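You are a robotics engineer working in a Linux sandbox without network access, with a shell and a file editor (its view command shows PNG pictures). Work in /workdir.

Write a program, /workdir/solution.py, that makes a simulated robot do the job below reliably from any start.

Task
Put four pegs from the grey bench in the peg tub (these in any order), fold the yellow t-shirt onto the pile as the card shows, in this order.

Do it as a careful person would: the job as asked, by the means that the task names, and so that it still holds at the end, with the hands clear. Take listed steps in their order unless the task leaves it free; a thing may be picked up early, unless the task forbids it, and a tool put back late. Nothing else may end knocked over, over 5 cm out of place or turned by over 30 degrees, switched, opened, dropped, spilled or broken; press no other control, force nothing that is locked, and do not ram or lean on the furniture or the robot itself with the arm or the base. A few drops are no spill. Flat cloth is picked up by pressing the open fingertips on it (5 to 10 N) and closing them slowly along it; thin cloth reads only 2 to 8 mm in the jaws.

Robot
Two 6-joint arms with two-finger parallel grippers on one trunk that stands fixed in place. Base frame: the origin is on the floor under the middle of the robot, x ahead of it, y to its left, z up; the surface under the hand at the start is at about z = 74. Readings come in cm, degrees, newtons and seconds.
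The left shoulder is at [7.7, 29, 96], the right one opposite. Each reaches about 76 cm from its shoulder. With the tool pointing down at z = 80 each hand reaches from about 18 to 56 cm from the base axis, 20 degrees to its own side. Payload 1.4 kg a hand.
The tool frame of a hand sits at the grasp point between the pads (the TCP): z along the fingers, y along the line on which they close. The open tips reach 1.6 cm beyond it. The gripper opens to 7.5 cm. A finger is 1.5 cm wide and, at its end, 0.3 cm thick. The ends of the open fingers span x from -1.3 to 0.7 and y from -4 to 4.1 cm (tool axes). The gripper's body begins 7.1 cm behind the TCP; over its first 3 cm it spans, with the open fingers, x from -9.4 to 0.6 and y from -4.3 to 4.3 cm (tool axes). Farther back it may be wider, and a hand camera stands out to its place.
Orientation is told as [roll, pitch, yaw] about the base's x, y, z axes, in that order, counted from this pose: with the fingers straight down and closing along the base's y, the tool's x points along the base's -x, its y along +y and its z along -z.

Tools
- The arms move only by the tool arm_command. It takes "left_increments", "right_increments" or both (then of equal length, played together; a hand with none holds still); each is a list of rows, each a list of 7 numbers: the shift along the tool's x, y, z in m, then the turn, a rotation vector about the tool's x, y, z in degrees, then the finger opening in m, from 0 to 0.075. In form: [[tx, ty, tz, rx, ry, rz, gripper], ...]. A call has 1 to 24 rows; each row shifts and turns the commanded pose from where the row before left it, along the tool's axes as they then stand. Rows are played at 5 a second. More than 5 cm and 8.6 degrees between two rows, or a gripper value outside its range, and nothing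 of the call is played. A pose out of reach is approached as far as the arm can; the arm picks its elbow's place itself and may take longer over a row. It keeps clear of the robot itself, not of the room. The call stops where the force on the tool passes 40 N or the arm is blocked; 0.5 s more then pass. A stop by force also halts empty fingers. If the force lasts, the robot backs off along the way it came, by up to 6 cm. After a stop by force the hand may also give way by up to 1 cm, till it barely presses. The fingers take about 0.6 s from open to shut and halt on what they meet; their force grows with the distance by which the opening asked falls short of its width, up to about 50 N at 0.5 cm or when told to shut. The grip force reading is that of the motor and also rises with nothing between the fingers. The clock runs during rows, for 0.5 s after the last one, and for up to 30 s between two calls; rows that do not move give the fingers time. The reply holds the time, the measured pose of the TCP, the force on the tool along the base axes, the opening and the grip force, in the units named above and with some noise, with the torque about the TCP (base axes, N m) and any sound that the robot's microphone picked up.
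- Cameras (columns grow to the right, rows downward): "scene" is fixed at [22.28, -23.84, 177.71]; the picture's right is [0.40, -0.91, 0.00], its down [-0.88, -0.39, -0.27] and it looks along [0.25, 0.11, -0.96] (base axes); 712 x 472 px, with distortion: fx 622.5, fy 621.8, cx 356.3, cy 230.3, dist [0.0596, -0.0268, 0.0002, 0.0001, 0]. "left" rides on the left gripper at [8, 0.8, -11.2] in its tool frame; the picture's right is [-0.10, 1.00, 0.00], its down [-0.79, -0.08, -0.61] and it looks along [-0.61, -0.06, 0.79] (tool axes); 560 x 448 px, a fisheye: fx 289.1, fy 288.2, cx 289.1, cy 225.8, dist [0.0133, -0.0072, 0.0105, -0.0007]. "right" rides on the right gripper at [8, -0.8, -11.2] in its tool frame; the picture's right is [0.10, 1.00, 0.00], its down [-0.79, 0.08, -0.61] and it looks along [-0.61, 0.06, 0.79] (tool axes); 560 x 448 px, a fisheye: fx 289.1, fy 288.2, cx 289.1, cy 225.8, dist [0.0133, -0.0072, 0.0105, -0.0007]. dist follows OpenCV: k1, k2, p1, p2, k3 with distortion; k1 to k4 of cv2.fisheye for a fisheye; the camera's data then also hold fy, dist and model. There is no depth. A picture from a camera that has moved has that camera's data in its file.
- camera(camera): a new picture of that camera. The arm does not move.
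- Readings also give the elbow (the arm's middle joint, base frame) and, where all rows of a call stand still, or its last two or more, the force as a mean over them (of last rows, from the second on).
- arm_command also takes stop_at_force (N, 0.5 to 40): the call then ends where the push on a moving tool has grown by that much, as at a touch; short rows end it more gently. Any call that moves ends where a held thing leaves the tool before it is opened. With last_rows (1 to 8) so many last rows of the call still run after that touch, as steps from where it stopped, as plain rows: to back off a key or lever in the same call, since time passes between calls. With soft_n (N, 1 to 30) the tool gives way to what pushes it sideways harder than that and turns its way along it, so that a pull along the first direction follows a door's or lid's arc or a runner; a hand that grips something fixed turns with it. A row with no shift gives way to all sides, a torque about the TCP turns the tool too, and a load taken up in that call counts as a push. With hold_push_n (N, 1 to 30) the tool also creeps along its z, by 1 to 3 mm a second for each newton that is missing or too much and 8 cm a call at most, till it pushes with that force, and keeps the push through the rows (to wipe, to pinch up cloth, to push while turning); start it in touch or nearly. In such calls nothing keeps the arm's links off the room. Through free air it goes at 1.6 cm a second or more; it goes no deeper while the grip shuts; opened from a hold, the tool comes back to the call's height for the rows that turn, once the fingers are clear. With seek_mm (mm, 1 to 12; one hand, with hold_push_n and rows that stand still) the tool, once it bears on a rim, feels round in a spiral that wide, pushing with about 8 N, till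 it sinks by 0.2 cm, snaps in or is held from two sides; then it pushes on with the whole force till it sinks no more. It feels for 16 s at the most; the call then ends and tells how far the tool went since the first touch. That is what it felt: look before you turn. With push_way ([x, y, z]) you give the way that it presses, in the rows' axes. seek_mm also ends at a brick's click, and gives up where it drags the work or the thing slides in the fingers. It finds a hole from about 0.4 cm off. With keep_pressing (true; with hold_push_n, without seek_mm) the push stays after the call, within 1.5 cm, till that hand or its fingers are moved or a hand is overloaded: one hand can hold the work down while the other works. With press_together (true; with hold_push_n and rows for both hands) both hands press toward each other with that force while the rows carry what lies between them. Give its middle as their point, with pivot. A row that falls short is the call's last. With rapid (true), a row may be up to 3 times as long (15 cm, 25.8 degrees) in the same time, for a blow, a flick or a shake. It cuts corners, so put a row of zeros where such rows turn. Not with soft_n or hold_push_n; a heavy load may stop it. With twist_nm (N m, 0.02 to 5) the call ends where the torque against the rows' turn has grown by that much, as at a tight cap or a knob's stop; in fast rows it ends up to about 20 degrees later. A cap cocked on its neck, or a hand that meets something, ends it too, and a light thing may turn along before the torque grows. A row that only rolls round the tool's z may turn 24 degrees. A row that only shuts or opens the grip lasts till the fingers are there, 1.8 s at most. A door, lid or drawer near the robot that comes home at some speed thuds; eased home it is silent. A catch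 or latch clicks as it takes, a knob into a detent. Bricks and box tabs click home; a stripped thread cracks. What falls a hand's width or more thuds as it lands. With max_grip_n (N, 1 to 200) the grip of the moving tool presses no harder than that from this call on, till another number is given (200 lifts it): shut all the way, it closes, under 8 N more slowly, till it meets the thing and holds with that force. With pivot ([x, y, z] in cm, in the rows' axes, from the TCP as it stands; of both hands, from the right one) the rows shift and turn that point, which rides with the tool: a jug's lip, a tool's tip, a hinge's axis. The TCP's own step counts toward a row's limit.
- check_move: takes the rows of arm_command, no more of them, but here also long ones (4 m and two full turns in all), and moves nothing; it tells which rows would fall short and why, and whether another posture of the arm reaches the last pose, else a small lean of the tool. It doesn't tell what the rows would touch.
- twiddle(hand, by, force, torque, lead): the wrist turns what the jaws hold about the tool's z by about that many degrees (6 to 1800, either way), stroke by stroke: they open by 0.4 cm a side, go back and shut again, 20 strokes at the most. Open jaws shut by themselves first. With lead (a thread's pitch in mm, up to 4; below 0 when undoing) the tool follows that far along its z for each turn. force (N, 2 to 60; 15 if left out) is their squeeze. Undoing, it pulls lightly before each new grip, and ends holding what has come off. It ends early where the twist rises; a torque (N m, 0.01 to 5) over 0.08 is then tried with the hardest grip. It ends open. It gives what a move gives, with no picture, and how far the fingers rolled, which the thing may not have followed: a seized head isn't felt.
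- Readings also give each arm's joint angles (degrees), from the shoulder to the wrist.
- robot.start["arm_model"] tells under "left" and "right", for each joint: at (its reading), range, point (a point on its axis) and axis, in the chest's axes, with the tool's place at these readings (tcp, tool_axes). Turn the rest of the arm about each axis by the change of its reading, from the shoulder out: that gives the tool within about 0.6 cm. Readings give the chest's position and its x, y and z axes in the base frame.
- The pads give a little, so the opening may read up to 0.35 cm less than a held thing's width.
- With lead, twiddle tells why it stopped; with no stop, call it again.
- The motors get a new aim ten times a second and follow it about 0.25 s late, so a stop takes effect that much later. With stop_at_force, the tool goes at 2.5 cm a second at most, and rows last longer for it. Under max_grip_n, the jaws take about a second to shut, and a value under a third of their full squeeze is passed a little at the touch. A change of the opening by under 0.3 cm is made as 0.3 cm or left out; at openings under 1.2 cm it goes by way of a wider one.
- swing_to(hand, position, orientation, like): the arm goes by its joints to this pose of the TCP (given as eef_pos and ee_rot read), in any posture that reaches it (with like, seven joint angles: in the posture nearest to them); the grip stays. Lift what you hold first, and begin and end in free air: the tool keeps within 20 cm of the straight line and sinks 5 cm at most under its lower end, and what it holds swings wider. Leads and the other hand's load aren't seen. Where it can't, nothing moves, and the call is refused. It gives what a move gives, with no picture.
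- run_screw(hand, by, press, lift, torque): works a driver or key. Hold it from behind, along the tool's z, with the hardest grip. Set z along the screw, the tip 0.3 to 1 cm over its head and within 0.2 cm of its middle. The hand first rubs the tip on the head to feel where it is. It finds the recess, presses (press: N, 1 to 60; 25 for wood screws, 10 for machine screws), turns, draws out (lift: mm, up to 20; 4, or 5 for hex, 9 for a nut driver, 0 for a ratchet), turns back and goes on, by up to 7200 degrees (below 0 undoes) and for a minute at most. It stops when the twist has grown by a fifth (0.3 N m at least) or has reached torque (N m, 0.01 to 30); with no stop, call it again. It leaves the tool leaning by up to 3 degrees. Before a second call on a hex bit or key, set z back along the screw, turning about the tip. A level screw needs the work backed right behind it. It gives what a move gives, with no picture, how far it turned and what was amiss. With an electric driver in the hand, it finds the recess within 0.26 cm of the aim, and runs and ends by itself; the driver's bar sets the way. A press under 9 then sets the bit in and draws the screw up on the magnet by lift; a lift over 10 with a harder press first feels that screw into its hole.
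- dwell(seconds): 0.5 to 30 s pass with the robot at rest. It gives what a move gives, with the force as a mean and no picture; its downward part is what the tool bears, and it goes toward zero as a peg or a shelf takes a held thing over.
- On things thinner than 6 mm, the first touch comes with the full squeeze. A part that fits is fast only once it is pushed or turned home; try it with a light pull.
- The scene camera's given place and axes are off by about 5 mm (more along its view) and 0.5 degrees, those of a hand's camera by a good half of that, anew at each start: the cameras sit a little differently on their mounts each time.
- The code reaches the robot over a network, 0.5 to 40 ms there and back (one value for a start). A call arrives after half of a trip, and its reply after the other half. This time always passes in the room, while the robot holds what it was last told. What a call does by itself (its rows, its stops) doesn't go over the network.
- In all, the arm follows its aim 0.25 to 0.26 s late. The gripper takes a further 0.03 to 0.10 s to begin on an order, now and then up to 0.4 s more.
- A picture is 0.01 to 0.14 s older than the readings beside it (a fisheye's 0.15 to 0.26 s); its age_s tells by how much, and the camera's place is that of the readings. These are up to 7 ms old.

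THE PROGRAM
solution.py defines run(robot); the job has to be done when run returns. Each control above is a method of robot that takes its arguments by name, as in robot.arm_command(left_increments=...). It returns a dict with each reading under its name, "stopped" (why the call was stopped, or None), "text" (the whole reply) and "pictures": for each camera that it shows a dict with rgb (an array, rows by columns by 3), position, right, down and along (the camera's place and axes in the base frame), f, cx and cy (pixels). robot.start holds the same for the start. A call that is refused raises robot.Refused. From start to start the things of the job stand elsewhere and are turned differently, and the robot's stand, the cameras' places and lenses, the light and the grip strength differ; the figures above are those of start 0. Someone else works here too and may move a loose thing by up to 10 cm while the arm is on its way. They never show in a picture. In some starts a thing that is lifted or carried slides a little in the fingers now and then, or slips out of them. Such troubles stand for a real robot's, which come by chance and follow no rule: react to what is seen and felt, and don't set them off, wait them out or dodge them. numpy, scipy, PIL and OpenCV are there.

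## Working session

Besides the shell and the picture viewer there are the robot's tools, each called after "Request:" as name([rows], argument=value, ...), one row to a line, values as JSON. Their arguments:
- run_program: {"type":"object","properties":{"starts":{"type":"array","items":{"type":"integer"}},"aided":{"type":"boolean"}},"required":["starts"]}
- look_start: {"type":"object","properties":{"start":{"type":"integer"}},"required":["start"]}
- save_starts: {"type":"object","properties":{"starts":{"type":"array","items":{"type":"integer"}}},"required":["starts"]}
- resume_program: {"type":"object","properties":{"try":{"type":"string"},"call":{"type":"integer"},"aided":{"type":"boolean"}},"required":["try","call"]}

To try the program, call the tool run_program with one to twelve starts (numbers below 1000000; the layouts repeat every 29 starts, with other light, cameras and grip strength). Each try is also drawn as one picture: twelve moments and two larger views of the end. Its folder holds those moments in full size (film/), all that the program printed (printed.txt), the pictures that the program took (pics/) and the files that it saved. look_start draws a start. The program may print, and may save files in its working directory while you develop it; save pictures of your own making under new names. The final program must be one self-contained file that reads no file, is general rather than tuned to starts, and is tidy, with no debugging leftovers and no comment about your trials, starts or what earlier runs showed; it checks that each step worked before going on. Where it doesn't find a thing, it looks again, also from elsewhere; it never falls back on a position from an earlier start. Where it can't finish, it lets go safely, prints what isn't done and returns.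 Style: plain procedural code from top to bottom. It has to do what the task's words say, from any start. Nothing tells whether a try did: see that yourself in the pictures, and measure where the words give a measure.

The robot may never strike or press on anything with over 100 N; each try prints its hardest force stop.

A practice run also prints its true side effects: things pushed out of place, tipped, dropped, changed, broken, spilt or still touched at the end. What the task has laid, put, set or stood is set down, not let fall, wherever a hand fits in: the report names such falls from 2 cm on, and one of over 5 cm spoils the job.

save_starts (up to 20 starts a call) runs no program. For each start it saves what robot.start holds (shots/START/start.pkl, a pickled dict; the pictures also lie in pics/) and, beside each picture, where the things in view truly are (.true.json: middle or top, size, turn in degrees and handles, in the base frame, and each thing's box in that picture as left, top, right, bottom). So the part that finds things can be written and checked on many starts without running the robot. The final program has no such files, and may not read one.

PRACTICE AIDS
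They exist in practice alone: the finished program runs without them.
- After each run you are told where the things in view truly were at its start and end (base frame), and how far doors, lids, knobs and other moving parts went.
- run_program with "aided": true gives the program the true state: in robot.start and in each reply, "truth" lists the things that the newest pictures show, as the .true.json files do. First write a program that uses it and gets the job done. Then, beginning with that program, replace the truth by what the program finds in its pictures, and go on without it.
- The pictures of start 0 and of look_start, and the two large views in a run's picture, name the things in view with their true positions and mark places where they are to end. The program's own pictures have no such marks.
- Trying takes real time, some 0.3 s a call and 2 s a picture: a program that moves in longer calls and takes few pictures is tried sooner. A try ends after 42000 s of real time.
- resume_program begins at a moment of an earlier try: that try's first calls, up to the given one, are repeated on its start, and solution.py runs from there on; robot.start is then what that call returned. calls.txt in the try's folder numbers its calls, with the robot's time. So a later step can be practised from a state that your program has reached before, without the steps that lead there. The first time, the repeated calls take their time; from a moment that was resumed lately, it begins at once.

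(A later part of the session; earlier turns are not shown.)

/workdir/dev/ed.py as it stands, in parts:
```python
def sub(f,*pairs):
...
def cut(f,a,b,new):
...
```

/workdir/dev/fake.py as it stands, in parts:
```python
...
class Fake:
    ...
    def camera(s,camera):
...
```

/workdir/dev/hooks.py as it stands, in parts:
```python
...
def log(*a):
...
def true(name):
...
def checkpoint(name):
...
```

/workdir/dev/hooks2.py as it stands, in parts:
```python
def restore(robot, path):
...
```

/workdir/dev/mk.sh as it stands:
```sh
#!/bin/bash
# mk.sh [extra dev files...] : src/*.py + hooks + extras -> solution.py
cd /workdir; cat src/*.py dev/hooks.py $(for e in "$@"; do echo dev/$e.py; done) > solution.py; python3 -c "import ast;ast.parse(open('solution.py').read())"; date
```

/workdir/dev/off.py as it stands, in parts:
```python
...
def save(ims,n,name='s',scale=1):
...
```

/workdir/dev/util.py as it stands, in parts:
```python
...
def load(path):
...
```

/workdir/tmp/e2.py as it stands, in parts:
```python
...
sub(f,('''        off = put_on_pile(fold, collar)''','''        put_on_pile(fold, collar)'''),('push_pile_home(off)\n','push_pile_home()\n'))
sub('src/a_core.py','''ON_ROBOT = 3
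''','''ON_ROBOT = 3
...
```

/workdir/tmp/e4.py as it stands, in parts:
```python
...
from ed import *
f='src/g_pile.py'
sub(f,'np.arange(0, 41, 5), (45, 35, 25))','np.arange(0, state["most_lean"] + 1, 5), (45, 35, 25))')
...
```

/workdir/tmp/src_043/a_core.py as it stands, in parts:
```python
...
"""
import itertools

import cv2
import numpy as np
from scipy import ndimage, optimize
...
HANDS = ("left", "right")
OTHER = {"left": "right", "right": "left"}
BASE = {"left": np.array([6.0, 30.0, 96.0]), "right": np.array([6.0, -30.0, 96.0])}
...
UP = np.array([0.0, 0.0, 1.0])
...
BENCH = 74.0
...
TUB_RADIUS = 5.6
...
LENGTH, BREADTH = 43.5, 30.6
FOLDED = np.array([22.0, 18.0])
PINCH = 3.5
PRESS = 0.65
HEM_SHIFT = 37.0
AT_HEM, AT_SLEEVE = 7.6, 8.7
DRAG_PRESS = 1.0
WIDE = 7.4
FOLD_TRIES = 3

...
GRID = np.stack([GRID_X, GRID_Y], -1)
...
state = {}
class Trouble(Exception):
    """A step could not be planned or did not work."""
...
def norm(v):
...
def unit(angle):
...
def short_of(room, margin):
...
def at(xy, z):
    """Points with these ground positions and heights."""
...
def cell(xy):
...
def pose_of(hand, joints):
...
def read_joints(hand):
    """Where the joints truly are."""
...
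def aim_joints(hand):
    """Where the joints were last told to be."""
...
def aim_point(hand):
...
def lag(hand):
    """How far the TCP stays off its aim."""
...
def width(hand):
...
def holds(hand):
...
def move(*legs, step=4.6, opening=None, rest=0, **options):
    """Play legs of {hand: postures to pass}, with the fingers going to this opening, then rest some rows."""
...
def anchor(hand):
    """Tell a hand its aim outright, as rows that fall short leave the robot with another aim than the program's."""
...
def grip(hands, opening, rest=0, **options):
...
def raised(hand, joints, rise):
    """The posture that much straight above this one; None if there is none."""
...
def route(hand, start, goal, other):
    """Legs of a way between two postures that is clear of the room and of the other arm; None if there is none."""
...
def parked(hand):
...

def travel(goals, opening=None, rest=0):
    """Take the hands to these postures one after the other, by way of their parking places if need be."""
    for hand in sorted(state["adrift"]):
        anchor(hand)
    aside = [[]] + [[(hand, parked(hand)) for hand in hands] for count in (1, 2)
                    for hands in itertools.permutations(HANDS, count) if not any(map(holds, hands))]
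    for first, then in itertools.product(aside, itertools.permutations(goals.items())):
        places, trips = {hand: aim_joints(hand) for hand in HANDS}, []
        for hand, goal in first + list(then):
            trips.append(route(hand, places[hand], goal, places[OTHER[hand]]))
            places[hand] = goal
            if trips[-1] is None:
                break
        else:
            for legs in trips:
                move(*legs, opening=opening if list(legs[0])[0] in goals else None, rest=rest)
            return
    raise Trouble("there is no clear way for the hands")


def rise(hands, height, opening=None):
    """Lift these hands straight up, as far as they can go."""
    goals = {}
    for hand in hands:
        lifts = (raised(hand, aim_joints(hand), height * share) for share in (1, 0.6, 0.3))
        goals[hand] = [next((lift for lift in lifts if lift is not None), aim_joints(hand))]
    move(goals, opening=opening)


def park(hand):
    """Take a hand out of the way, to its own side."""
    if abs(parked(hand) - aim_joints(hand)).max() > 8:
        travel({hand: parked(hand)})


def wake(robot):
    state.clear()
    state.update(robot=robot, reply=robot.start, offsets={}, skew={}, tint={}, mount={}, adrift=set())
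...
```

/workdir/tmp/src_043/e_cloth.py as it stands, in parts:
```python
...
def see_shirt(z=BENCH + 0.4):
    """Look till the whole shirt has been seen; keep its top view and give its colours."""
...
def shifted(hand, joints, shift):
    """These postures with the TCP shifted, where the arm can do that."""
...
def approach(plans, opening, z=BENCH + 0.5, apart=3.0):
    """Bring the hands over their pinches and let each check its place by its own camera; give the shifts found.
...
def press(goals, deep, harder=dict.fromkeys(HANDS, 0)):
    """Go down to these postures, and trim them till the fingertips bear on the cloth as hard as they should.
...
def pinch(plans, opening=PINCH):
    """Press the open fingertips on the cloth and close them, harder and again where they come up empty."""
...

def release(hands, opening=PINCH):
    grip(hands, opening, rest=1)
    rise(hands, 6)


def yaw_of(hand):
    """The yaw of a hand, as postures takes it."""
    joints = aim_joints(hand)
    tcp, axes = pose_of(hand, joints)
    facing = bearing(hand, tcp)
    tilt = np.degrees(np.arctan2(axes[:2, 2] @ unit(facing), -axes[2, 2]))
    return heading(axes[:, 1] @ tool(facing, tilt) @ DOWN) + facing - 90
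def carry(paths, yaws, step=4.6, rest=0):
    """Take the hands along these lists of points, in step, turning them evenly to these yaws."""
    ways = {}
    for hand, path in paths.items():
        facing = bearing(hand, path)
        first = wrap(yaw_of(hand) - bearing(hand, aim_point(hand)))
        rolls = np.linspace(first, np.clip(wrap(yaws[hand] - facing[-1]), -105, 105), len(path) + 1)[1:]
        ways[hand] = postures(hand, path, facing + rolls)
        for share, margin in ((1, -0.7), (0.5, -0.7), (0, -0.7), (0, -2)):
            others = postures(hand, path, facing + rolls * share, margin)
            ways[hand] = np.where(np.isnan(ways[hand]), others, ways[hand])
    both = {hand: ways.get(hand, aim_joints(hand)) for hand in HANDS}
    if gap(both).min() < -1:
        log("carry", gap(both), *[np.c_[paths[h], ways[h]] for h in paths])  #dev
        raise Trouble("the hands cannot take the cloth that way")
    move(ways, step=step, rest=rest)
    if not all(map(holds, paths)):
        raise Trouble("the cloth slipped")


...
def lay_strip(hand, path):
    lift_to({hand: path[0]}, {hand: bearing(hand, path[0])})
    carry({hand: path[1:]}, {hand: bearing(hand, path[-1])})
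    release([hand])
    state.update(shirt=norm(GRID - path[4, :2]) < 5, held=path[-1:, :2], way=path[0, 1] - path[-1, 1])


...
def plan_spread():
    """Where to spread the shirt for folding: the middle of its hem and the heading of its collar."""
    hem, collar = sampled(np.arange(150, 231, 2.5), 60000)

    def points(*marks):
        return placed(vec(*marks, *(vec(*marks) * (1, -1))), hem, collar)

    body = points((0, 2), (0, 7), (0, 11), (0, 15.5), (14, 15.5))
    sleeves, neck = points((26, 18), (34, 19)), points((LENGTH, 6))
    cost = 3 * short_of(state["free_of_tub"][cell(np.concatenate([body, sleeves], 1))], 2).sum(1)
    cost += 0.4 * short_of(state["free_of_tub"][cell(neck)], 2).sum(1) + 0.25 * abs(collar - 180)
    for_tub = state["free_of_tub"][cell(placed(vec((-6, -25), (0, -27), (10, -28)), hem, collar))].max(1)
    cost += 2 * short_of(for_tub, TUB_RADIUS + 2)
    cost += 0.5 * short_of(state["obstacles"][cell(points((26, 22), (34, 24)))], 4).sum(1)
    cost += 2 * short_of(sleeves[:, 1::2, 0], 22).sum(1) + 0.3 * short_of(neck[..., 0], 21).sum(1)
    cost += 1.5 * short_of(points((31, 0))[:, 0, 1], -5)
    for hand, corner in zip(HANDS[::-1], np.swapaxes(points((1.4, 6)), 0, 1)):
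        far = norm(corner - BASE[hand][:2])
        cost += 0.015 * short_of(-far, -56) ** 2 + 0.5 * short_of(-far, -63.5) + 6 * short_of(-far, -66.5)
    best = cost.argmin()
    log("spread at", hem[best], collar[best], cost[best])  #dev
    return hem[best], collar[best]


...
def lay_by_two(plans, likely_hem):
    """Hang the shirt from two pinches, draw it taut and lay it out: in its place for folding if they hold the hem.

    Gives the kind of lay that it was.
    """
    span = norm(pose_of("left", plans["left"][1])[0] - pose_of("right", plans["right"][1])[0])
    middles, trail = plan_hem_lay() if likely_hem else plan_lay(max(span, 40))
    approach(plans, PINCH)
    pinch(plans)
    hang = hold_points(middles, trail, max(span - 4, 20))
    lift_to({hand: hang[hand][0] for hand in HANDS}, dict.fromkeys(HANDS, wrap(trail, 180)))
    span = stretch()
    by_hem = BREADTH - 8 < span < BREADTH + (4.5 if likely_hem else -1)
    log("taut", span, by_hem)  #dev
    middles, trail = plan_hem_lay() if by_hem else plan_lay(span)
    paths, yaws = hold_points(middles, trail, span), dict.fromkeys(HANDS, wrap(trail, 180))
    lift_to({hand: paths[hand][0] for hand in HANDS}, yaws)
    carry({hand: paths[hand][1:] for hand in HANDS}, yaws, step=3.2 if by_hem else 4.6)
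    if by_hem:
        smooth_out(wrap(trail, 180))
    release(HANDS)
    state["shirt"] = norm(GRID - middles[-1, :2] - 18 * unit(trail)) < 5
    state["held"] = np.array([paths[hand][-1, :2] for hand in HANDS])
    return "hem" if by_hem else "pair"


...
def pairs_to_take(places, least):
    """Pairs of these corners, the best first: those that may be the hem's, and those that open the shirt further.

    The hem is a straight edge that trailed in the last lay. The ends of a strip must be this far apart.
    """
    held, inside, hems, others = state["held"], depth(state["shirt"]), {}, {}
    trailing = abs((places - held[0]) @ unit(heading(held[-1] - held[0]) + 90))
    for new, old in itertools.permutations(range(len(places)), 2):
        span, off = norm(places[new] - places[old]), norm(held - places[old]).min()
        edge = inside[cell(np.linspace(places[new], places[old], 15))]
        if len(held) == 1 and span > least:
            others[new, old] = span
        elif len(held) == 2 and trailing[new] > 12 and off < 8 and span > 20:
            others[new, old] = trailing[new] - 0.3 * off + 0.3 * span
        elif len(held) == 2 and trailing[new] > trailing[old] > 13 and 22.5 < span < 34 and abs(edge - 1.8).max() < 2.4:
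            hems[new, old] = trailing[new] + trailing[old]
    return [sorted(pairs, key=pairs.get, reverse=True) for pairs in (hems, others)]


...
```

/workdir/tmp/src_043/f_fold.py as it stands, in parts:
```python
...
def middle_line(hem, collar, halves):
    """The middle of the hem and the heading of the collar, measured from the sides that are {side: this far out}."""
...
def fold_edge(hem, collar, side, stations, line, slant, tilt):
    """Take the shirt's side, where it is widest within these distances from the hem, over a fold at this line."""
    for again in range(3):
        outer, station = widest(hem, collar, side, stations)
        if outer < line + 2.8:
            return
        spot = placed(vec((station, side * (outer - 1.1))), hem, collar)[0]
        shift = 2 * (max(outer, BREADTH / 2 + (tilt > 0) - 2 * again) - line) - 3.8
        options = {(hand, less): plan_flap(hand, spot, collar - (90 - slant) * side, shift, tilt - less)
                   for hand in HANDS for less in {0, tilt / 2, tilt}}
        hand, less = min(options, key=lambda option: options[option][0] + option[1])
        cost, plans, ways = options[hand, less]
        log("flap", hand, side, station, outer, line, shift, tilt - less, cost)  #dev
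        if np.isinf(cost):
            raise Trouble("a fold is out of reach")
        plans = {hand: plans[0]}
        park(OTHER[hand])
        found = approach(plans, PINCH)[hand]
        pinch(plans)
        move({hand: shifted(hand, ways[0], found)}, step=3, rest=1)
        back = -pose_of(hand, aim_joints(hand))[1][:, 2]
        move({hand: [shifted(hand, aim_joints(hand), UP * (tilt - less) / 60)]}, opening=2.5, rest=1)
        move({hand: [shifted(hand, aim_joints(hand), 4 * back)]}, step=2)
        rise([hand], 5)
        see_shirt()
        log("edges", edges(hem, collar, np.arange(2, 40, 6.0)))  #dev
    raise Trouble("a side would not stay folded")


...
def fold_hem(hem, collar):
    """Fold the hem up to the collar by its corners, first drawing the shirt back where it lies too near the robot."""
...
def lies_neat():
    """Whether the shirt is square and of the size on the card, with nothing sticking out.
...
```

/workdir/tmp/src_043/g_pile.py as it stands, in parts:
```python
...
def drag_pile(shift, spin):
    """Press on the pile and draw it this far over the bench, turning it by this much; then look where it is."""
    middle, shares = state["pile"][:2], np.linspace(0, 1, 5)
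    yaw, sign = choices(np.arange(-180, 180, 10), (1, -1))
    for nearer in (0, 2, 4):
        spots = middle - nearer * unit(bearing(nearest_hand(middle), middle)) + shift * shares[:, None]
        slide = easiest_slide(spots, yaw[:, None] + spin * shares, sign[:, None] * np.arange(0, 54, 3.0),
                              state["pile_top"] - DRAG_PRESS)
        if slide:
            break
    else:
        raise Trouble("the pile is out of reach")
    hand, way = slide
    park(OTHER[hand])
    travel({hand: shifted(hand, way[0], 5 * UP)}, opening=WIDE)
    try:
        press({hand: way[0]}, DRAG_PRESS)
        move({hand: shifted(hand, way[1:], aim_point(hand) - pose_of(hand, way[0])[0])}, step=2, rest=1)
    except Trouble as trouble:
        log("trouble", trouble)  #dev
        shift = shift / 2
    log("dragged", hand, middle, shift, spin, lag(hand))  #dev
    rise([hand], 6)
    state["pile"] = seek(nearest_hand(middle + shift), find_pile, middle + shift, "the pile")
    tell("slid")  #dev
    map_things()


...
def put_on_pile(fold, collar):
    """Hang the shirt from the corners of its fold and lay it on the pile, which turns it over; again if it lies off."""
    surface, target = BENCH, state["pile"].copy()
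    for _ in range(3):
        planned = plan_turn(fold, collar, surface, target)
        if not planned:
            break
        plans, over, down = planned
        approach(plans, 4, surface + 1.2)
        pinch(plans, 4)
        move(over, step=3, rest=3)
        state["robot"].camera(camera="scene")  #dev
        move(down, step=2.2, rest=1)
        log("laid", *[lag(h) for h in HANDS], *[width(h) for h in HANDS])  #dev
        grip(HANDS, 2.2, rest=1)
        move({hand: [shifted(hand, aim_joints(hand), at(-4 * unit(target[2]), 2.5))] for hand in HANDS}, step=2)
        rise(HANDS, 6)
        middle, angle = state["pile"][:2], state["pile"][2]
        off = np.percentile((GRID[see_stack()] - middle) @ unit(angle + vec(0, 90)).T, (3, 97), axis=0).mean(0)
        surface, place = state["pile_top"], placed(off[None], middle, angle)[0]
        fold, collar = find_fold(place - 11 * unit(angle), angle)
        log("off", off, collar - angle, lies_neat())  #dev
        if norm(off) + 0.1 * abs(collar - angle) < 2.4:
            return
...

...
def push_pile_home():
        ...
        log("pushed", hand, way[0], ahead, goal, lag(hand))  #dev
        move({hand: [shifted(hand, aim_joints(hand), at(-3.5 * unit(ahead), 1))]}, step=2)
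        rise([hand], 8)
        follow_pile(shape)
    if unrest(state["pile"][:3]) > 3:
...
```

```bash
cd /workdir && cat dev/ed.py; cat dev/hooks2.py; cat dev/z1.py; cat dev/maps.py; cat dev/off.py; grep -n "checkpoint\|hem fold\|STOP\|trouble\|spread at\|shifts\|packet" runs/043_start224/log.txt | cut -c1-260 | tail -60
```

```text
def sub(f,*pairs):
    if isinstance(pairs[0],str): pairs=[pairs]
    f='/workdir/'+f; s=open(f).read()
    for a,b in pairs:
        assert s.count(a)==1,(f,a,s.count(a)); s=s.replace(a,b)
    open(f,'w').write(s)
def cut(f,a,b,new):
    f='/workdir/'+f; s=open(f).read(); i=s.index(a); j=s.index(b,i+1) if b else len(s); open(f,'w').write(s[:i]+new+s[j:])


def restore(robot, path):
    robot = Counted(robot)
    robot.start = dict(robot.start, pictures=pickle.load(open('/workdir/shots/0/start.pkl', 'rb'))['pictures'])
    wake(robot)
    saved = pickle.loads(zlib.decompress(open(path, 'rb').read()))
    state.update({k: v for k, v in saved.items() if k not in ('aim', 'opening', 'kept', 'truth')}); state['card'] = state['card'].astype(float); state['heap'] = 0
    map_things()
    row = lambda h: [[0, 0, -0.01, 0, 0, 0, round(state['opening'][h] / 100, 4) * (width(h) > 1.2)]] * 2
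    state['reply'] = state['robot'].arm_command(left_increments=row('left'), right_increments=row('right'), stop_at_force=0.5)
    log('resync', state['reply']['stopped'])
    state['aim'] = {hand: read_pose(hand) for hand in HANDS}
    state['opening'] = {h: min(width(h), 7.5) * (width(h) > 1.2) for h in HANDS}
    log('lag', lag('left'), lag('right'))


def keep_views():
    state['robot'].camera(camera='scene')
    state['robot'].camera(camera='right')


def side_view(hand, target, far=22, height=81):
    """a low picture of a place, for my own eyes"""
    park(OTHER[hand])
    facing = bearing(hand, target)
    for tilt in (100, 90, 80, 70, 60):
        for z in (height, height + 3, height + 6):
            axes = tool(facing + 180, tilt, facing)
            for ax in (tool(facing + 90, tilt, facing), tool(facing - 90, tilt, facing), tool(facing, tilt - 20)):
                joints = solve(hand, at(target - far * unit(facing), z), ax)
                if leeway(hand, joints) > 0.5:
                    travel({hand: joints}, opening=0, rest=2); snapshot(hand); log('side view', tilt, z, joints); return
    log('no side view')


def run(robot):
    restore(robot, '/workdir/runs/030_start124/ck_flat.pkl')
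    try:
        see_shirt()
        hem, collar = middle_line(*state["spread"], {1: BREADTH / 2, -1: BREADTH / 2})
        hem, collar = fold_sides(hem, collar)
        checkpoint("sides")
        fold_hem(hem, collar)
        see_shirt(BENCH + 1.2)
        fold, collar, breadth = find_fold(hem + ends(hem, collar, np.zeros(1))[0] * unit(collar), collar)
        log("packet", fold, collar, breadth, edges(fold, collar, np.arange(1, 24, 3.0)), ends(fold, collar, np.arange(-8, 9, 4.0)))
        checkpoint("hem")
        fetch_pile(fold, collar)
        checkpoint("docked")
        off = put_on_pile(fold, collar)
        checkpoint("pile")
        for _ in range(3):
            stations = np.arange(-10, 11.0)
            e = edges(state["pile"][:2], state["pile"][2], stations); log('stack edges', e[:, ::2])
            out = abs(e - np.mean(e[:, 2:8])) * (e != 0)
            k, i = np.unravel_index(out.argmax(), out.shape)
            if out.max() < 9.7: break
            tuck_in(2 * k - 1, stations[out[k] > out.max() - 0.8].mean(), abs(e[k, i]))
            log('off', see_stack() - state["pile"])
    except Exception:
        log(traceback.format_exc())
from off import *
def layout(k,name='known'):
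    st=87+k
    run=[r for r in ('029','028','027') if os.path.exists(f'/workdir/runs/{r}_start{st}/ck_{name}.pkl')][0]
    load_ck(run,st,name)
    f=f'/workdir/tmp/card{k}.pkl'
    if not os.path.exists(f):
        import off
        c,q=[a.astype(np.float32) for a in pickle.load(open(f'/workdir/tmp/mos{k}.pkl','rb'))]
        real=off.mosaic; off.mosaic=lambda v,z:(c,q); old=state['bench']; learn_bench(None); off.mosaic=real
        pickle.dump((state['card'].astype(np.float16),(state['bench']|old)&(state['card']==0)),open(f,'wb'))
    card,state['bench']=pickle.load(open(f,'rb')); state['card']=card.astype(float); state['home']=state['tub']; map_things()
def picture(k):
    im=np.zeros(GRID_X.shape+(3,),np.uint8); im[state['bench']]=110; im[state['card']>0]=220; im[state['shirt']]=(200,160,40)
    im[(state['obstacles']<0)&(state['card']==0)]=(40,140,80); im[norm(GRID-state['tub'])<TUB_RADIUS]=(200,30,30); im[on_plate(GRID)]=(30,30,90)
    for h in HANDS: im[abs(norm(GRID-BASE[h][:2])-64)<.25]=(0,255,255)
    cv2.putText(im,str(k),(120,90),0,1.6,(255,255,255),3)
    return im
def poly(im,P,col,closed=True): cv2.polylines(im,[px(P)],closed,col,3)
def rect(a,b): return np.array([[a,b],[a,-b],[-a,-b],[-a,b]])/2
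if __name__=='__main__':
    ims=[]
    for k in range(29):
        layout(k); ims.append(picture(k)[30:450,60:])
    save(ims,5,scale=.52)
"""offline access to src/*"""
import sys,glob,pickle,time,types; sys.path.insert(0,'/workdir/dev')
import util
for f in sorted(glob.glob('/workdir/src/*.py')): exec(compile(open(f).read(),f,'exec'))
QUIET=[0]
def log(*a):
    if not QUIET[0]: print(*[np.round(x, 1).tolist() if isinstance(x, (np.ndarray, np.floating, float)) else x for x in a])
def boot(st): wake(types.SimpleNamespace(start=pickle.load(open(f'/workdir/shots/{st%29}/start.pkl','rb'))))
def views10(st):
    import an10
    boot(st); V,pegs=an10.load(st); out=[]
    for h,tag,cam,rj,aj,oj in V:
        if tag=='quick': continue
        place,frame=state['mount'][h]; axes=frame_of(cam)@frame.T
        out.append(dict(cam,hand=h,tag=tag,motors=solve(h,cam['position']-axes@place,axes,limited=False),hidden=SHUT_FINGERS,other=oj))
    return out,pegs
def show(colours): return np.clip(np.exp(colours)*130,0,255).astype(np.uint8)
def px(xy):
    r,c=cell(np.asarray(xy,float)[...,:2]); return np.stack([c,r],-1).astype(np.int32)
def save(ims,n,name='s',scale=1):
    im=util.grid(ims,n)
    if scale!=1: im=cv2.resize(im,None,fx=scale,fy=scale,interpolation=cv2.INTER_AREA)
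    cv2.imwrite(f'/workdir/tmp/{name}.png',im[...,::-1])
import zlib,os,re
def load_run(run,st):
    """views of a run with pictures, state offsets set from log"""
    d=f'/workdir/runs/{run}_start{st}'; boot(st)
    V=pickle.load(open(d+'/views.pkl','rb')); F=sorted((f for f in glob.glob(d+'/pics/*.png') if not os.path.basename(f).startswith('000')),key=lambda f:int(os.path.basename(f).split('_')[0]))
    assert len(V)==len(F),(len(V),len(F))
    import json
    for h in HANDS:
        p=json.load(open(d+f'/pics/000_{h}.json')); p={k:np.array(v) if isinstance(v,list) else v for k,v in p.items()}
    F=[f for v,f in zip(V,F) if v]; V=[v for v in V if v]
    for v,f in zip(V,F): v['rgb']=cv2.imread(f)[...,::-1].copy(); v['call']=int(os.path.basename(f).split('_')[0])-1
    m=re.search(r'(\d+):.*calibrated \d+ \S+ (\[.*?\]) (\[.*?\])',open(d+'/log.txt').read())
    if m:
        x=np.array(eval(m[2])).reshape(2,9)
        for h,e in zip(HANDS,x): state['offsets'][h],state['skew'][h]=e[:6],e[6:]
        state['pile_top']=eval(m[3])[2]; state['cal_call']=int(m[1])
    for h in HANDS:
        S=[v for v in V[:14] if v['hand']==h]
        if S: learn_tint(S)
    return V
def load_ck(run,st,name='known'):
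    boot(st); saved=pickle.loads(zlib.decompress(open(f'/workdir/runs/{run}_start{st}/ck_{name}.pkl','rb').read()))
    state.update({k: v for k, v in saved.items() if k not in ('aim', 'opening', 'kept', 'truth')}); state['card']=state['card'].astype(float); map_things()
9:102:146/231 checkpoint known
28:198:280/416 spread at [64.2,-9.2] 172.5 7.900000095367432
30:210:301/444 checkpoint pegs
33:218:312/456 shifts [-0.2,0.0,0.0]
38:243:356/957 shifts [-0.2,-0.5,0.0]
45:263:394/1285 shifts [0.0,0.0,0.0] [0.0,-0.8,0.0]
59:292:438/1555 shifts [0.5,-0.2,0.0] [0.0,-0.5,0.0]
75:327:497/2020 shifts [1.2,-0.5,0.0] [0.0,0.0,0.0]
88:355:541/2405 shifts [0.5,-0.2,0.0] [0.0,-0.2,0.0]
103:386:589/2894 shifts [1.0,-0.2,0.0] [0.5,-0.2,0.0]
117:420:638/3300 shifts [0.0,-0.5,0.0] [0.0,-0.2,0.0]
129:451:684/3784 shifts [0.5,-0.5,0.0] [0.0,-0.5,0.0]
141:479:728/4105 checkpoint flat
143:482:732/4108 shifts [-0.2,-0.5,0.0]
149:509:769/4173 shifts [0.0,-0.2,0.0]
155:537:812/4355 shifts [-0.5,0.0,0.0]
164:563:846/4535 shifts [-0.5,-0.5,0.0]
169:582:869/4653 checkpoint sides
170:582:869/4654 hem fold [[65.0,-5.6],[62.7,-16.3]] 37.0 0.0 True True
171:588:880/4664 shifts [1.2,-0.5,0.0] [-0.2,-0.8,0.0]
177:596:892/4843 STOP None ["left hand out of reach, approached as far as the arm can: row 1 (row 1: the arm can't take that pose from this posture; short by 0.0 cm and 3.0 degrees)"] [-32.1,34.8,117.1,23.9,137.9,84.3] [40.9,20.7,132.5,18.5,67.4,-69.1]
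181:606:906/4879 packet [37.0,-8.1] 156.0 [[-4.2,-6.8,-9.8,-11.2,-9.0,-5.5,-0.0,-0.0],[5.5,11.2,16.8,17.2,12.8,4.8,0.0,0.0]] [[5.2,0.2,-1.2,0.5,2.8],[14.5,18.2,18.2,16.8,14.5]]
182:606:906/4879 checkpoint hem
186:621:929/4901 shifts [-0.2,0.8,0.0]
192:643:967/5167 shifts [-0.2,-0.5,0.0]
198:668:1004/5363 shifts [0.2,0.2,0.0] [-0.5,-0.2,0.0]
213:698:1053/5688 shifts [0.8,-0.2,0.0] [0.0,-0.5,0.0]
226:731:1106/6026 shifts [0.8,-0.5,0.0] [0.0,-0.2,0.0]
238:764:1164/6332 checkpoint flat
240:768:1169/6335 shifts [-0.2,-0.5,0.0]
247:791:1194/6406 shifts [0.0,-0.2,0.0]
253:815:1230/6563 shifts [-0.8,-0.5,0.0]
262:842:1268/6677 shifts [0.2,-0.8,0.0]
268:863:1295/6777 checkpoint sides
269:863:1295/6777 hem fold [[65.8,-8.5],[63.3,-19.3]] 37.0 0.0 False False
270:863:1295/6777 hem fold [[65.8,-8.5],[63.3,-19.3]] 37.0 2.0 False False
271:863:1295/6777 hem fold [[64.9,-8.2],[62.3,-19.0]] 35.0 0.0 True True
272:869:1306/6786 shifts [0.2,-0.2,0.0] [-0.2,-0.5,0.0]
279:881:1324/6992 STOP None ['left hand out of reach, approached as far as the arm can: row 2 (row 2: the arm would meet the other arm; short by 1.6 cm and 0.0 degrees)'] [60.0,-0.0,92.0,76.0,90.0,0.0]
280:881:1324/6992 trouble a move fell short
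281:883:1326/6993 STOP None ['left hand out of reach, approached as far as the arm can: row 1 (row 1: the arm would meet the other arm; short by 3.0 cm and 0.0 degrees)'] [-38.2,14.6,101.5,51.0,117.1,63.8]
282:883:1326/6993 trouble letting go a move fell short
283:885:1327/6994 STOP None ['left hand out of reach, approached as far as the arm can: row 1 (row 1: the arm would meet the other arm; short by 2.9 cm and 0.0 degrees)'] [-38.1,14.7,101.3,51.3,117.3,64.0]
284:885:1327/6994 trouble letting go a move fell short
285:887:1329/6996 STOP None ['left hand out of reach, approached as far as the arm can: row 1 (row 1: the arm would meet the other arm; short by 3.1 cm and 0.0 degrees)'] [-38.1,14.7,101.3,51.2,117.2,63.8]
286:887:1329/6996 trouble letting go a move fell short
287:889:1331/6997 STOP None ['left hand out of reach, approached as far as the arm can: row 1 (row 1: the arm would meet the other arm; short by 3.0 cm and 0.0 degrees)'] [-38.2,14.6,101.5,51.2,117.3,63.8]
288:889:1331/6997 trouble letting go a move fell short
293:906:1361/7021 shifts [-0.2,-0.2,0.0]
298:931:1405/7339 shifts [-0.2,-0.8,0.0]
304:952:1440/7574 shifts [-0.2,-0.2,0.0]
310:979:1490/7803 shifts [0.5,-0.2,0.0] [0.2,0.0,0.0]
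326:1013:1542/8117 shifts [0.0,0.0,0.0] [0.2,-0.2,0.0]
339:1045:1595/8362 shifts [0.5,-0.2,0.0] [0.0,-0.2,0.0]
```

```bash
cd /workdir && cat > /tmp/e1.py <<'EOF'
import sys; sys.path.insert(0,'/workdir/dev')
from ed import *
sub('src/a_core.py',
('import itertools\n\nimport cv2','import itertools\nfrom contextlib import suppress\n\nimport cv2'),
('FOLD_TRIES = 3','FOLD_TRIES = 5'))
cut('src/a_core.py','def travel(','def park(','''def travel(goals, opening=None, rest=0):
    """Take the hands to these postures one after the other, by way of their parking places if need be."""
    free = sorted((hand for hand in HANDS if not holds(hand)), key=lambda hand: hand in goals)
    aside = [[(hand, parked(hand)) for hand in hands] for count in range(3)
             for hands in itertools.permutations(free, count)]
    stops = 0
    for first, then in itertools.product(aside, itertools.permutations(goals.items())):
        for hand in sorted(state["adrift"]):
            anchor(hand)
        places, trips = {hand: aim_joints(hand) for hand in HANDS}, []
        for hand, goal in first + list(then):
            trips.append(route(hand, places[hand], goal, places[OTHER[hand]]))
            places[hand] = goal
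            if trips[-1] is None:
                break
        else:
            with suppress(Trouble):
                for legs in trips:
                    move(*legs, opening=opening if list(legs[0])[0] in goals else None, rest=rest)
                return
            stops += 1
            if stops == 3:
                break
    raise Trouble("there is no clear way for the hands")


def rise(hands, height):
    """Lift these hands straight up, as far as they can go."""
    goals = {}
    for hand in hands:
        lifts = (raised(hand, aim_joints(hand), height * share) for share in (1, 0.6, 0.3))
        goals[hand] = [next((lift for lift in lifts if lift is not None), aim_joints(hand))]
    with suppress(Trouble):
        move(goals)


''')
sub('src/e_cloth.py',
('''def release(hands, opening=PINCH):
    grip(hands, opening, rest=1)
    rise(hands, 6)
''','''def release(hands, opening=PINCH):
    grip(hands, opening, rest=1)
    rise(hands, 6)


def back_off(shifts, height):
    """Draw the open hands out of the cloth by these shifts, as far as they can go, and lift them."""
    with suppress(Trouble):
        move({hand: [shifted(hand, aim_joints(hand), shift)] for hand, shift in shifts.items()}, step=2)
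    rise(shifts, height)
'''),
('''    both = {hand: ways.get(hand, aim_joints(hand)) for hand in HANDS}
''','''    if len(path) > 1 and any(np.isnan(way[-1, 0]) for way in ways.values()):
        ways = {hand: way[:-1] for hand, way in ways.items()}
    both = {hand: ways.get(hand, aim_joints(hand)) for hand in HANDS}
'''),
('''    cost += 2 * short_of(for_tub, TUB_RADIUS + 2)
''','''    cost += short_of(for_tub, TUB_RADIUS + 2) + 6 * short_of(state["obstacles"][cell(points((1, 15)))], 4).sum(1)
'''),
('''    state.update(shirt=norm(GRID - path[4, :2]) < 5, held=path[-1:, :2], way=path[0, 1] - path[-1, 1])
''','''    state.update(shirt=norm(GRID - path[4, :2]) < 5, held=path[-1:, :2], way=path[0, 1] - path[-1, 1])
'''),
('''    by_hem = BREADTH - 8 < span < BREADTH + (4.5 if likely_hem else -1)
''','''    layers = np.array([width(hand) for hand in HANDS])
    by_hem = BREADTH - 8 < span < BREADTH + (4.5 if likely_hem else 1.5 if layers.max() < THICK else -1)
'''),
('''    state["held"] = np.array([paths[hand][-1, :2] for hand in HANDS])
''','''    state["held"] = np.array([paths[hand][-1, :2] for hand in HANDS])
    state["by_neck"] = (span < LENGTH + 1) & (layers > max(THICK, layers.min() + 0.12))
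'''),
('''    The hem is a straight edge that trailed in the last lay. The ends of a strip must be this far apart.
''','''    The hem is a straight edge that trailed in the last lay. The ends of a strip must be this far apart. A thick
    corner that was held less than the shirt's diagonal from the other one is likely the neck, and not taken again.
'''),
('''            others[new, old] = trailing[new] - 0.3 * off + 0.3 * span
''','''            neck = state["by_neck"][norm(held - places[old]).argmin()]
            others[new, old] = trailing[new] - 0.3 * off + 0.3 * span - 10 * neck
'''))
sub('src/a_core.py',('PINCH = 3.5\n','PINCH = 3.5\nTHICK = 0.45\n'))
cut('src/f_fold.py','''        plans = {hand: plans[0]}
''','''        see_shirt()
        log("edges"''','''        plans = {hand: plans[0]}
        try:
            park(OTHER[hand])
            found = approach(plans, PINCH)[hand]
            pinch(plans)
            move({hand: shifted(hand, ways[0], found)}, step=3, rest=1)
            move({hand: [shifted(hand, aim_joints(hand), UP * (tilt - less) / 60)]}, opening=2.5, rest=1)
            back_off({hand: -4 * pose_of(hand, aim_joints(hand))[1][:, 2]}, 5)
        except Trouble as trouble:
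            log("trouble", trouble)  #dev
            release([hand])
''')
sub('src/g_pile.py',
('''        move({hand: [shifted(hand, aim_joints(hand), at(-4 * unit(target[2]), 2.5))] for hand in HANDS}, step=2)
        rise(HANDS, 6)
''','''        back_off(dict.fromkeys(HANDS, at(-4 * unit(target[2]), 2.5)), 6)
'''),
('''        move({hand: [shifted(hand, aim_joints(hand), at(-3.5 * unit(ahead), 1))]}, step=2)
        rise([hand], 8)
''','''        back_off({hand: at(-3.5 * unit(ahead), 1)}, 8)
'''),
('''    hand, way = slide
    park(OTHER[hand])
    travel({hand: shifted(hand, way[0], 5 * UP)}, opening=WIDE)
    try:
        press({hand: way[0]}, DRAG_PRESS)
''','''    hand, way = slide
    park(OTHER[hand])
    travel({hand: shifted(hand, way[0], 5 * UP)}, opening=WIDE)
    deep = DRAG_PRESS * np.clip((norm(spots - BASE[hand][:2]) / 48) ** 2.3, 1, 2.3)
    way = shifted(hand, way, UP * (DRAG_PRESS - deep[:, None]))
    try:
        press({hand: way[0]}, deep[0])
'''),
('''    """Press on the pile and draw it this far over the bench, turning it by this much; then look where it is."""
''','''    """Press on the pile and draw it this far over the bench, turning it by this much; then look where it is.

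    The farther out the arm works, the more it gives, and so the deeper it is told to go.
    """
'''))
EOF
python3 /tmp/e1.py; grep -n "rise(" src/*.py | grep opening; sed -n 582,600p runs/043_start224/calls.txt | cut -c1-200; grep -n "press\|dragged" runs/043_start203/log.txt | tail -12 | cut -c1-200
```

```text
582 869.1 s camera
583 874.2 s arm_command
584 877.5 s arm_command
585 878.5 s dwell
586 878.5 s camera
587 879.7 s dwell
588 879.7 s camera
589 880.9 s arm_command
590 882.3 s arm_command
591 883.3 s arm_command
592 884.2 s arm_command
593 885.1 s arm_command
594 886.2 s arm_command
595 889.9 s arm_command
596 891.6 s arm_command
597 892.6 s arm_command
598 893.3 s swing_to
599 894.0 s swing_to
600 899.2 s arm_command
99:419:640/2723 press [0.2,-0.0,0.5,0.6,4.0]
106:448:687/2824 press [0.1,-0.1,0.4,0.4,10.3]
113:475:732/2970 press [0.5,-0.4,0.6,0.6,5.2] [-0.0,-0.2,0.2,0.6,3.3]
114:476:733/2980 press [0.5,-0.4,0.6,0.6,4.3] [0.3,0.0,0.5,0.6,5.9]
121:491:774/3333 press [0.1,-0.4,1.0,1.0,2.6]
122:492:776/3337 dragged right [63.2,-69.8] [-6.9,14.4] 20.0 [1.1,-1.2,0.7]
125:498:783/3345 press [-0.4,0.0,0.7,1.0,6.4]
126:499:786/3349 dragged right [59.7,-59.2] [-7.5,14.1] 20.0 [0.3,-0.7,0.2]
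129:506:794/3358 press [-0.0,-0.1,0.5,1.0,3.6]
130:507:795/3359 press [-0.1,-0.2,0.7,1.0,6.3]
131:508:797/3363 dragged right [53.7,-46.8] [-8.0,13.9] 11.9 [0.4,-1.8,0.3]
136:520:813/3429 press [-0.1,-0.1,0.7,0.5,16.3] [0.0,0.1,0.4,0.6,9.4]
```

```bash
cd /workdir && cat > dev/z2.py <<'EOF'


def peek(tag):
    r = state['robot'].camera(camera='scene'); state['truth'] = r.get('truth')
    t = (true('yellow t-shirt') or [{}])[0]
    log('peek', tag, {k: v for k, v in t.items() if k not in ('name', 'box', 'size')}, *[pose_of(h, read_joints(h))[0] for h in HANDS], *[lag(h) for h in HANDS], *[width(h) for h in HANDS])


def run(robot):
    restore(robot, '/workdir/runs/043_start224/ck_sides.pkl')
    state.update(misses=dict.fromkeys(HANDS, 0))
    try:
        see_shirt()
        hem, collar = middle_line(*state["spread"], {1: AT_SLEEVE, -1: AT_SLEEVE})
        log('line', hem, collar)
        checkpoint('sides')
        real = move
        def slow(*legs, **k):
            if k.get('step') == 3 and len(legs[0]) == 2 and len(legs[0]['left']) == 12:
                peek('pinched')
                for a, b in ((0, 3), (3, 6), (6, 8), (8, 10), (10, 12)):
                    log('joints', *[legs[0][h][b - 1] for h in HANDS])
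                    real({h: legs[0][h][a:b] for h in HANDS}, **k); peek(b)
            else:
                real(*legs, **k)
                if k.get('opening') == PINCH and k.get('rest') == 1 and aim_point('left')[2] < 79: peek('opened')
        globals()['move'] = slow
        fold_hem(hem, collar)
        globals()['move'] = real
        peek('risen')
        see_shirt(BENCH + 1.2)
        peek('seen')
        lies_neat()
    except Exception:
        log(traceback.format_exc())
EOF
dev/mk.sh hooks2 z2; python3 - <<'EOF'
import json
print(json.load(open('/workdir/runs/043_start224/pics/000_scene.json')))
EOF
ls runs/043_start224 runs/043_start224/film; python3 dev/tops.py 2>&1 | tail -3; cat dev/tops.py
```

```text
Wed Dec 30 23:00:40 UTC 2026
{'position': [26.53, 1.78, 187.25], 'right': [-0.837, -0.5472, 0.0], 'down': [-0.5364, 0.8204, -0.1983], 'along': [0.1085, -0.166, -0.9801], 'f': 423.7, 'cx': 356.3, 'cy': 230.3, 'fy': 423.2, 'dist': [0.0596, -0.0268, 0.0002, 0.0001, 0], 'model': 'radial', 'age_s': 0.027}
runs/043_start224:
calls.txt
ck_flat.pkl
ck_hem.pkl
ck_known.pkl
ck_pegs.pkl
ck_sides.pkl
film
film.png
log.txt
pics
printed.txt
solution.py
top01.pkl
top02.pkl
top03.pkl
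top04.pkl
top05.pkl
top06.pkl
top07.pkl
top08.pkl
top09.pkl
top10.pkl
top11.pkl
top12.pkl
top13.pkl
top14.pkl
top15.pkl
top16.pkl
top17.pkl
top18.pkl
top19.pkl
top20.pkl
top21.pkl
top22.pkl
top23.pkl
top24.pkl
top25.pkl
top26.pkl
top27.pkl
top28.pkl
top29.pkl
top30.pkl
top31.pkl
views.pkl

runs/043_start224/film:
00_0s.png
01_49s.png
02_91s.png
03_171s.png
04_265s.png
05_370s.png
06_570s.png
07_740s.png
08_915s.png
09_1129s.png
10_1320s.png
11_1604s.png
    run=sys.argv[1]; rows=[]; N=int(os.environ.get('N',10)); S=float(os.environ.get('S',.5)); F=int(os.environ.get('F',0))
        ~~~~~~~~^^^
IndexError: list index out of range
"""tops.py run starts... : contact sheet of kept top views"""
from off import *
run=sys.argv[1]; rows=[]; N=int(os.environ.get('N',10)); S=float(os.environ.get('S',.5)); F=int(os.environ.get('F',0))
for st in sys.argv[2:]:
    ims=[]
    for f in sorted(glob.glob(f'runs/{run}_start{st}/top*.pkl'))[F:F+N]:
        im,m,t,call=pickle.loads(zlib.decompress(open(f,'rb').read())); im=im.copy()
        im[abs(depth(m))<.2]=(0,255,255)
        if t.get('own_corners'):
            for c,p in zip('ABbaN',t['own_corners']+[t['neck']]): cv2.putText(im,c,tuple((px(p)+(-7,7)).tolist()),0,.75,(255,0,0),2)
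        im=im[80:350,150:450].copy(); cv2.putText(im,f'{st}/{f[-6:-4]}:{call}',(2,22),0,.8,(255,255,255),2); ims.append(cv2.resize(im,None,fx=S,fy=S,interpolation=cv2.INTER_AREA))
    rows+=ims+[np.zeros((int(round(270*S)),int(round(300*S)),3),np.uint8)]*(N-len(ims))
save(rows,N)
```

Request:
resume_program(try="043_start224", call=582, aided=true)

```text
start 224: the program ran to its end; ended at 918 s after 45 calls; force stops 0; side effects: none; picture: runs/044_start224/film.png
truly, at the start (base frame, cm): peg middle [58.8, -15.4, 74.8], turned -164.0 degrees; peg tub middle [44.4, 2.7, 76.3], turned 82.0 degrees; peg middle [38.1, -22.1, 74.8], turned 5.0 degrees; peg middle [27.6, 4.1, 74.8], turned -19.0 degrees; peg middle [27.5, -7.2, 74.8], turned 10.0 degrees; yellow t-shirt middle [42.8, -39.3, 76.2], its own corners (two of the hem, then the upper outer ends) [[38.4, -42.6, 74.3], [43.1, -38.6, 74.2], [47.4, -44.6, 74.1], [36.0, -29.0, 74.2]], the middle of its top edge [46.5, -34.8, 74.2], 22% lying open
truly, at the end (base frame, cm): peg middle [68.1, 19.7, 75.2], turned 41.0 degrees; peg tub middle [68.4, 18.8, 76.3], turned 82.0 degrees; peg middle [69.5, 17.8, 75.2], turned -140.0 degrees; peg middle [69.3, 19.9, 76.8], turned 150.0 degrees; peg middle [68.0, 17.7, 76.8], turned -34.0 degrees; yellow t-shirt middle [35.9, -4.1, 75.6], its own corners (two of the hem, then the upper outer ends) [[26.1, 3.9, 74.2], [26.3, -1.8, 74.4], [35.0, -7.6, 75.1], [38.2, 2.8, 75.2]], the middle of its top edge [25.1, -3.1, 74.2], 25% lying open
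```

```bash
cd /workdir; cut -c1-520 runs/044_start224/log.txt; ls runs/044_start224/pics | tail -20
```

```text
1:870/2564 resync stopped in row 1 (right hand): the force on the tool changed by as much as was asked; the commanded pose now lies on the row's line, as far along as the tool got
1:870/2564 lag [0.0,0.0,0.0] [0.0,0.0,0.0]
13:881/2576 seen 1 area 645 0.4 78.2
13:881/2577 line [65.1,-12.6] 166.2
13:881/2577 checkpoint sides
13:881/2577 hem fold [[65.0,-5.8],[62.6,-16.5]] 37.0 0.0 True True
19:892/2586 shifts [1.5,-0.8,0.0] [-0.2,-0.8,0.0]
21:895/2595 press [-0.1,-0.3,0.5,0.6,2.2] [0.3,0.1,0.3,0.6,4.4]
22:896/2607 shut 0.2 0.2
23:896/2607 peek pinched {'centre': [44.8, -6.2, 74.9], 'corners': [[67.0, -4.0, 74.8], [28.5, 5.3, 74.8], [24.0, -11.0, 75.0], [63.8, -15.6, 74.3]], 'top_z': 78.0, 'own_corners': [[67.7, -6.9, 75.9], [64.7, -8.3, 74.8], [35.5, -8.4, 75.5], [38.6, 2.6, 75.8]], 'lies_open': 0.45, 'neck': [25.2, -3.0, 74.2]} [65.8,-6.1,75.6] [61.8,-17.3,75.2] [0.1,-0.5,0.7] [0.3,0.2,0.3] 0.2 0.2
23:896/2607 joints [-27.7,73.7,34.5,32.4,114.9,32.3] [9.3,43.9,90.4,11.9,61.4,-40.2]
25:898/2621 peek 3 {'centre': [44.0, -6.0, 75.5], 'corners': [[60.9, -2.8, 78.0], [28.5, 5.4, 74.8], [24.0, -11.0, 75.0], [59.3, -14.1, 79.7]], 'top_z': 80.6, 'own_corners': [[62.2, -5.5, 78.1], [59.3, -7.7, 78.4], [35.5, -8.4, 75.5], [38.6, 2.6, 75.8]], 'lies_open': 0.4, 'neck': [25.2, -3.0, 74.2]} [60.6,-4.6,80.7] [56.7,-16.1,80.8] [-0.2,-0.3,-0.2] [0.1,0.1,-0.1] 0.2 0.2
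25:898/2621 joints [-29.8,46.9,79.2,27.6,122.1,49.5] [18.0,26.1,112.9,16.6,63.2,-51.8]
27:900/2642 peek 6 {'centre': [41.0, -5.3, 75.9], 'corners': [[51.4, 0.0, 76.2], [28.5, 5.4, 74.8], [24.0, -11.0, 75.0], [50.0, -15.2, 75.9]], 'top_z': 82.3, 'own_corners': [[48.4, -2.6, 80.6], [46.2, -5.0, 80.2], [35.5, -8.4, 75.5], [38.5, 2.7, 75.7]], 'lies_open': 0.32, 'neck': [25.2, -3.0, 74.2]} [48.4,-1.4,82.2] [44.2,-12.8,82.3] [-0.1,-0.3,-0.1] [-0.0,0.2,-0.1] 0.2 0.2
27:900/2642 joints [-31.7,33.7,101.1,25.6,127.0,60.0] [27.4,15.6,125.7,18.8,65.6,-55.7]
29:901/2660 peek 8 {'centre': [38.5, -4.8, 76.2], 'corners': [[48.5, 0.9, 76.2], [28.4, 5.3, 74.7], [24.0, -11.1, 74.9], [45.7, -15.1, 75.4]], 'top_z': 83.8, 'own_corners': [[39.6, -1.5, 82.9], [38.1, -3.6, 81.1], [35.5, -8.3, 75.5], [38.4, 2.6, 75.7]], 'lies_open': 0.28, 'neck': [25.1, -3.0, 74.2]} [39.5,0.9,82.6] [35.6,-10.6,82.4] [-0.1,-0.2,0.0] [0.2,0.2,-0.2] 0.2 0.2
29:901/2660 joints [-32.9,29.3,114.3,23.8,132.3,71.1] [36.9,13.5,132.9,18.3,67.3,-59.3]
31:902/2673 peek 10 {'centre': [36.4, -4.3, 76.0], 'corners': [[45.6, 1.9, 77.2], [28.3, 5.3, 74.7], [24.0, -11.1, 74.8], [43.1, -14.9, 75.9]], 'top_z': 81.1, 'own_corners': [[26.3, 3.9, 76.5], [29.4, -1.6, 78.6], [35.0, -7.7, 75.1], [38.2, 2.8, 75.2]], 'lies_open': 0.25, 'neck': [25.1, -3.1, 74.2]} [33.3,2.5,80.6] [29.3,-9.0,80.7] [-0.1,-0.2,0.0] [0.2,0.1,0.0] 0.2 0.2
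31:902/2673 joints [-31.9,35.7,115.4,25.5,137.9,85.4] [41.1,20.8,132.3,18.3,67.5,-68.4]
33:904/2685 peek 12 {'centre': [35.7, -4.1, 75.5], 'corners': [[45.2, 1.6, 76.4], [26.0, 3.8, 74.2], [23.9, -11.1, 74.8], [42.6, -14.6, 76.0]], 'top_z': 78.6, 'own_corners': [[26.0, 3.8, 74.2], [26.2, -1.9, 74.4], [34.9, -7.6, 75.1], [38.1, 2.8, 75.2]], 'lies_open': 0.24, 'neck': [25.0, -3.1, 74.2]} [31.2,3.0,77.2] [27.0,-8.3,77.3] [0.0,-0.3,0.1] [0.2,0.2,0.0] 0.2 0.2
35:905/2699 peek opened {'centre': [36.0, -4.2, 75.5], 'corners': [[45.5, 1.5, 76.2], [26.1, 3.9, 74.3], [24.0, -11.0, 74.9], [42.7, -14.8, 75.4]], 'top_z': 78.5, 'own_corners': [[26.1, 3.9, 74.3], [26.3, -1.8, 74.4], [35.0, -7.6, 75.1], [38.2, 2.8, 75.2]], 'lies_open': 0.25, 'neck': [25.1, -3.1, 74.2]} [31.1,3.0,77.2] [26.9,-8.4,77.2] [-0.0,-0.3,0.1] [0.0,0.1,-0.0] 3.5 3.5
37:906/2710 peek risen {'centre': [35.9, -4.1, 75.6], 'corners': [[45.5, 1.5, 76.1], [28.3, 5.3, 74.6], [24.0, -11.1, 74.8], [42.7, -14.8, 75.4]], 'top_z': 79.0, 'own_corners': [[26.1, 3.9, 74.2], [26.3, -1.7, 74.4], [35.0, -7.6, 75.1], [38.2, 2.8, 75.2]], 'lies_open': 0.25, 'neck': [25.1, -3.1, 74.2]} [31.1,3.1,83.0] [26.9,-8.4,83.0] [-0.0,-0.2,-0.1] [0.1,0.0,-0.3] 3.5 3.5
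44:917/2721 seen 2 area 349 0.2 79.0
45:917/2722 peek seen {'centre': [35.9, -4.1, 75.6], 'corners': [[45.5, 1.5, 76.1], [28.3, 5.3, 74.6], [24.0, -11.1, 74.8], [42.7, -14.8, 75.4]], 'top_z': 79.0, 'own_corners': [[26.1, 3.9, 74.2], [26.3, -1.8, 74.4], [35.0, -7.6, 75.1], [38.2, 2.8, 75.2]], 'lies_open': 0.25, 'neck': [25.1, -3.1, 74.2]} [19.8,53.6,103.1] [21.3,-13.6,101.9] [0.1,-0.0,-0.0] [0.2,0.0,-0.1] 3.5 0.0
45:917/2722 neat [20.7,18.6] 0.6 90.4
660_scene.json
660_scene.png
662_scene.json
662_scene.png
664_scene.json
664_scene.png
666_scene.json
666_scene.png
668_scene.json
668_scene.png
670_scene.json
670_scene.png
672_scene.json
672_scene.png
676_right.json
676_right.png
679_right.json
679_right.png
680_scene.json
680_scene.png
```

```bash
cd /workdir && python3 - <<'EOF'
import sys; sys.path.insert(0,'dev')
from off import *
import util
fs=sorted(glob.glob('runs/044_start224/pics/*_scene.png'),key=lambda f:int(os.path.basename(f).split('_')[0]))[-9:]
ims=[cv2.resize(cv2.imread(f)[...,::-1][100:330,230:480],None,fx=1.6,fy=1.6,interpolation=cv2.INTER_CUBIC) for f in fs[:8]]
save(ims,4)
print(fs)
F=sorted(glob.glob('runs/043_start224/pics/*.png'),key=lambda f:int(os.path.basename(f).split('_')[0]))
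print([os.path.basename(f) for f in F if 640<int(os.path.basename(f).split('_')[0])<700 or 950<int(os.path.basename(f).split('_')[0])<1010])
EOF
```

```text
['runs/044_start224/pics/658_scene.png', 'runs/044_start224/pics/660_scene.png', 'runs/044_start224/pics/662_scene.png', 'runs/044_start224/pics/664_scene.png', 'runs/044_start224/pics/666_scene.png', 'runs/044_start224/pics/668_scene.png', 'runs/044_start224/pics/670_scene.png', 'runs/044_start224/pics/672_scene.png', 'runs/044_start224/pics/680_scene.png']
['655_right.png', '658_right.png', '661_right.png', '664_right.png', '669_left.png', '674_right.png', '685_right.png', '688_right.png', '692_left.png', '697_right.png', '955_right.png', '959_left.png', '963_right.png', '966_right.png', '976_right.png', '979_right.png', '984_left.png', '987_left.png', '992_right.png', '1003_right.png', '1006_right.png', '1009_right.png']
```

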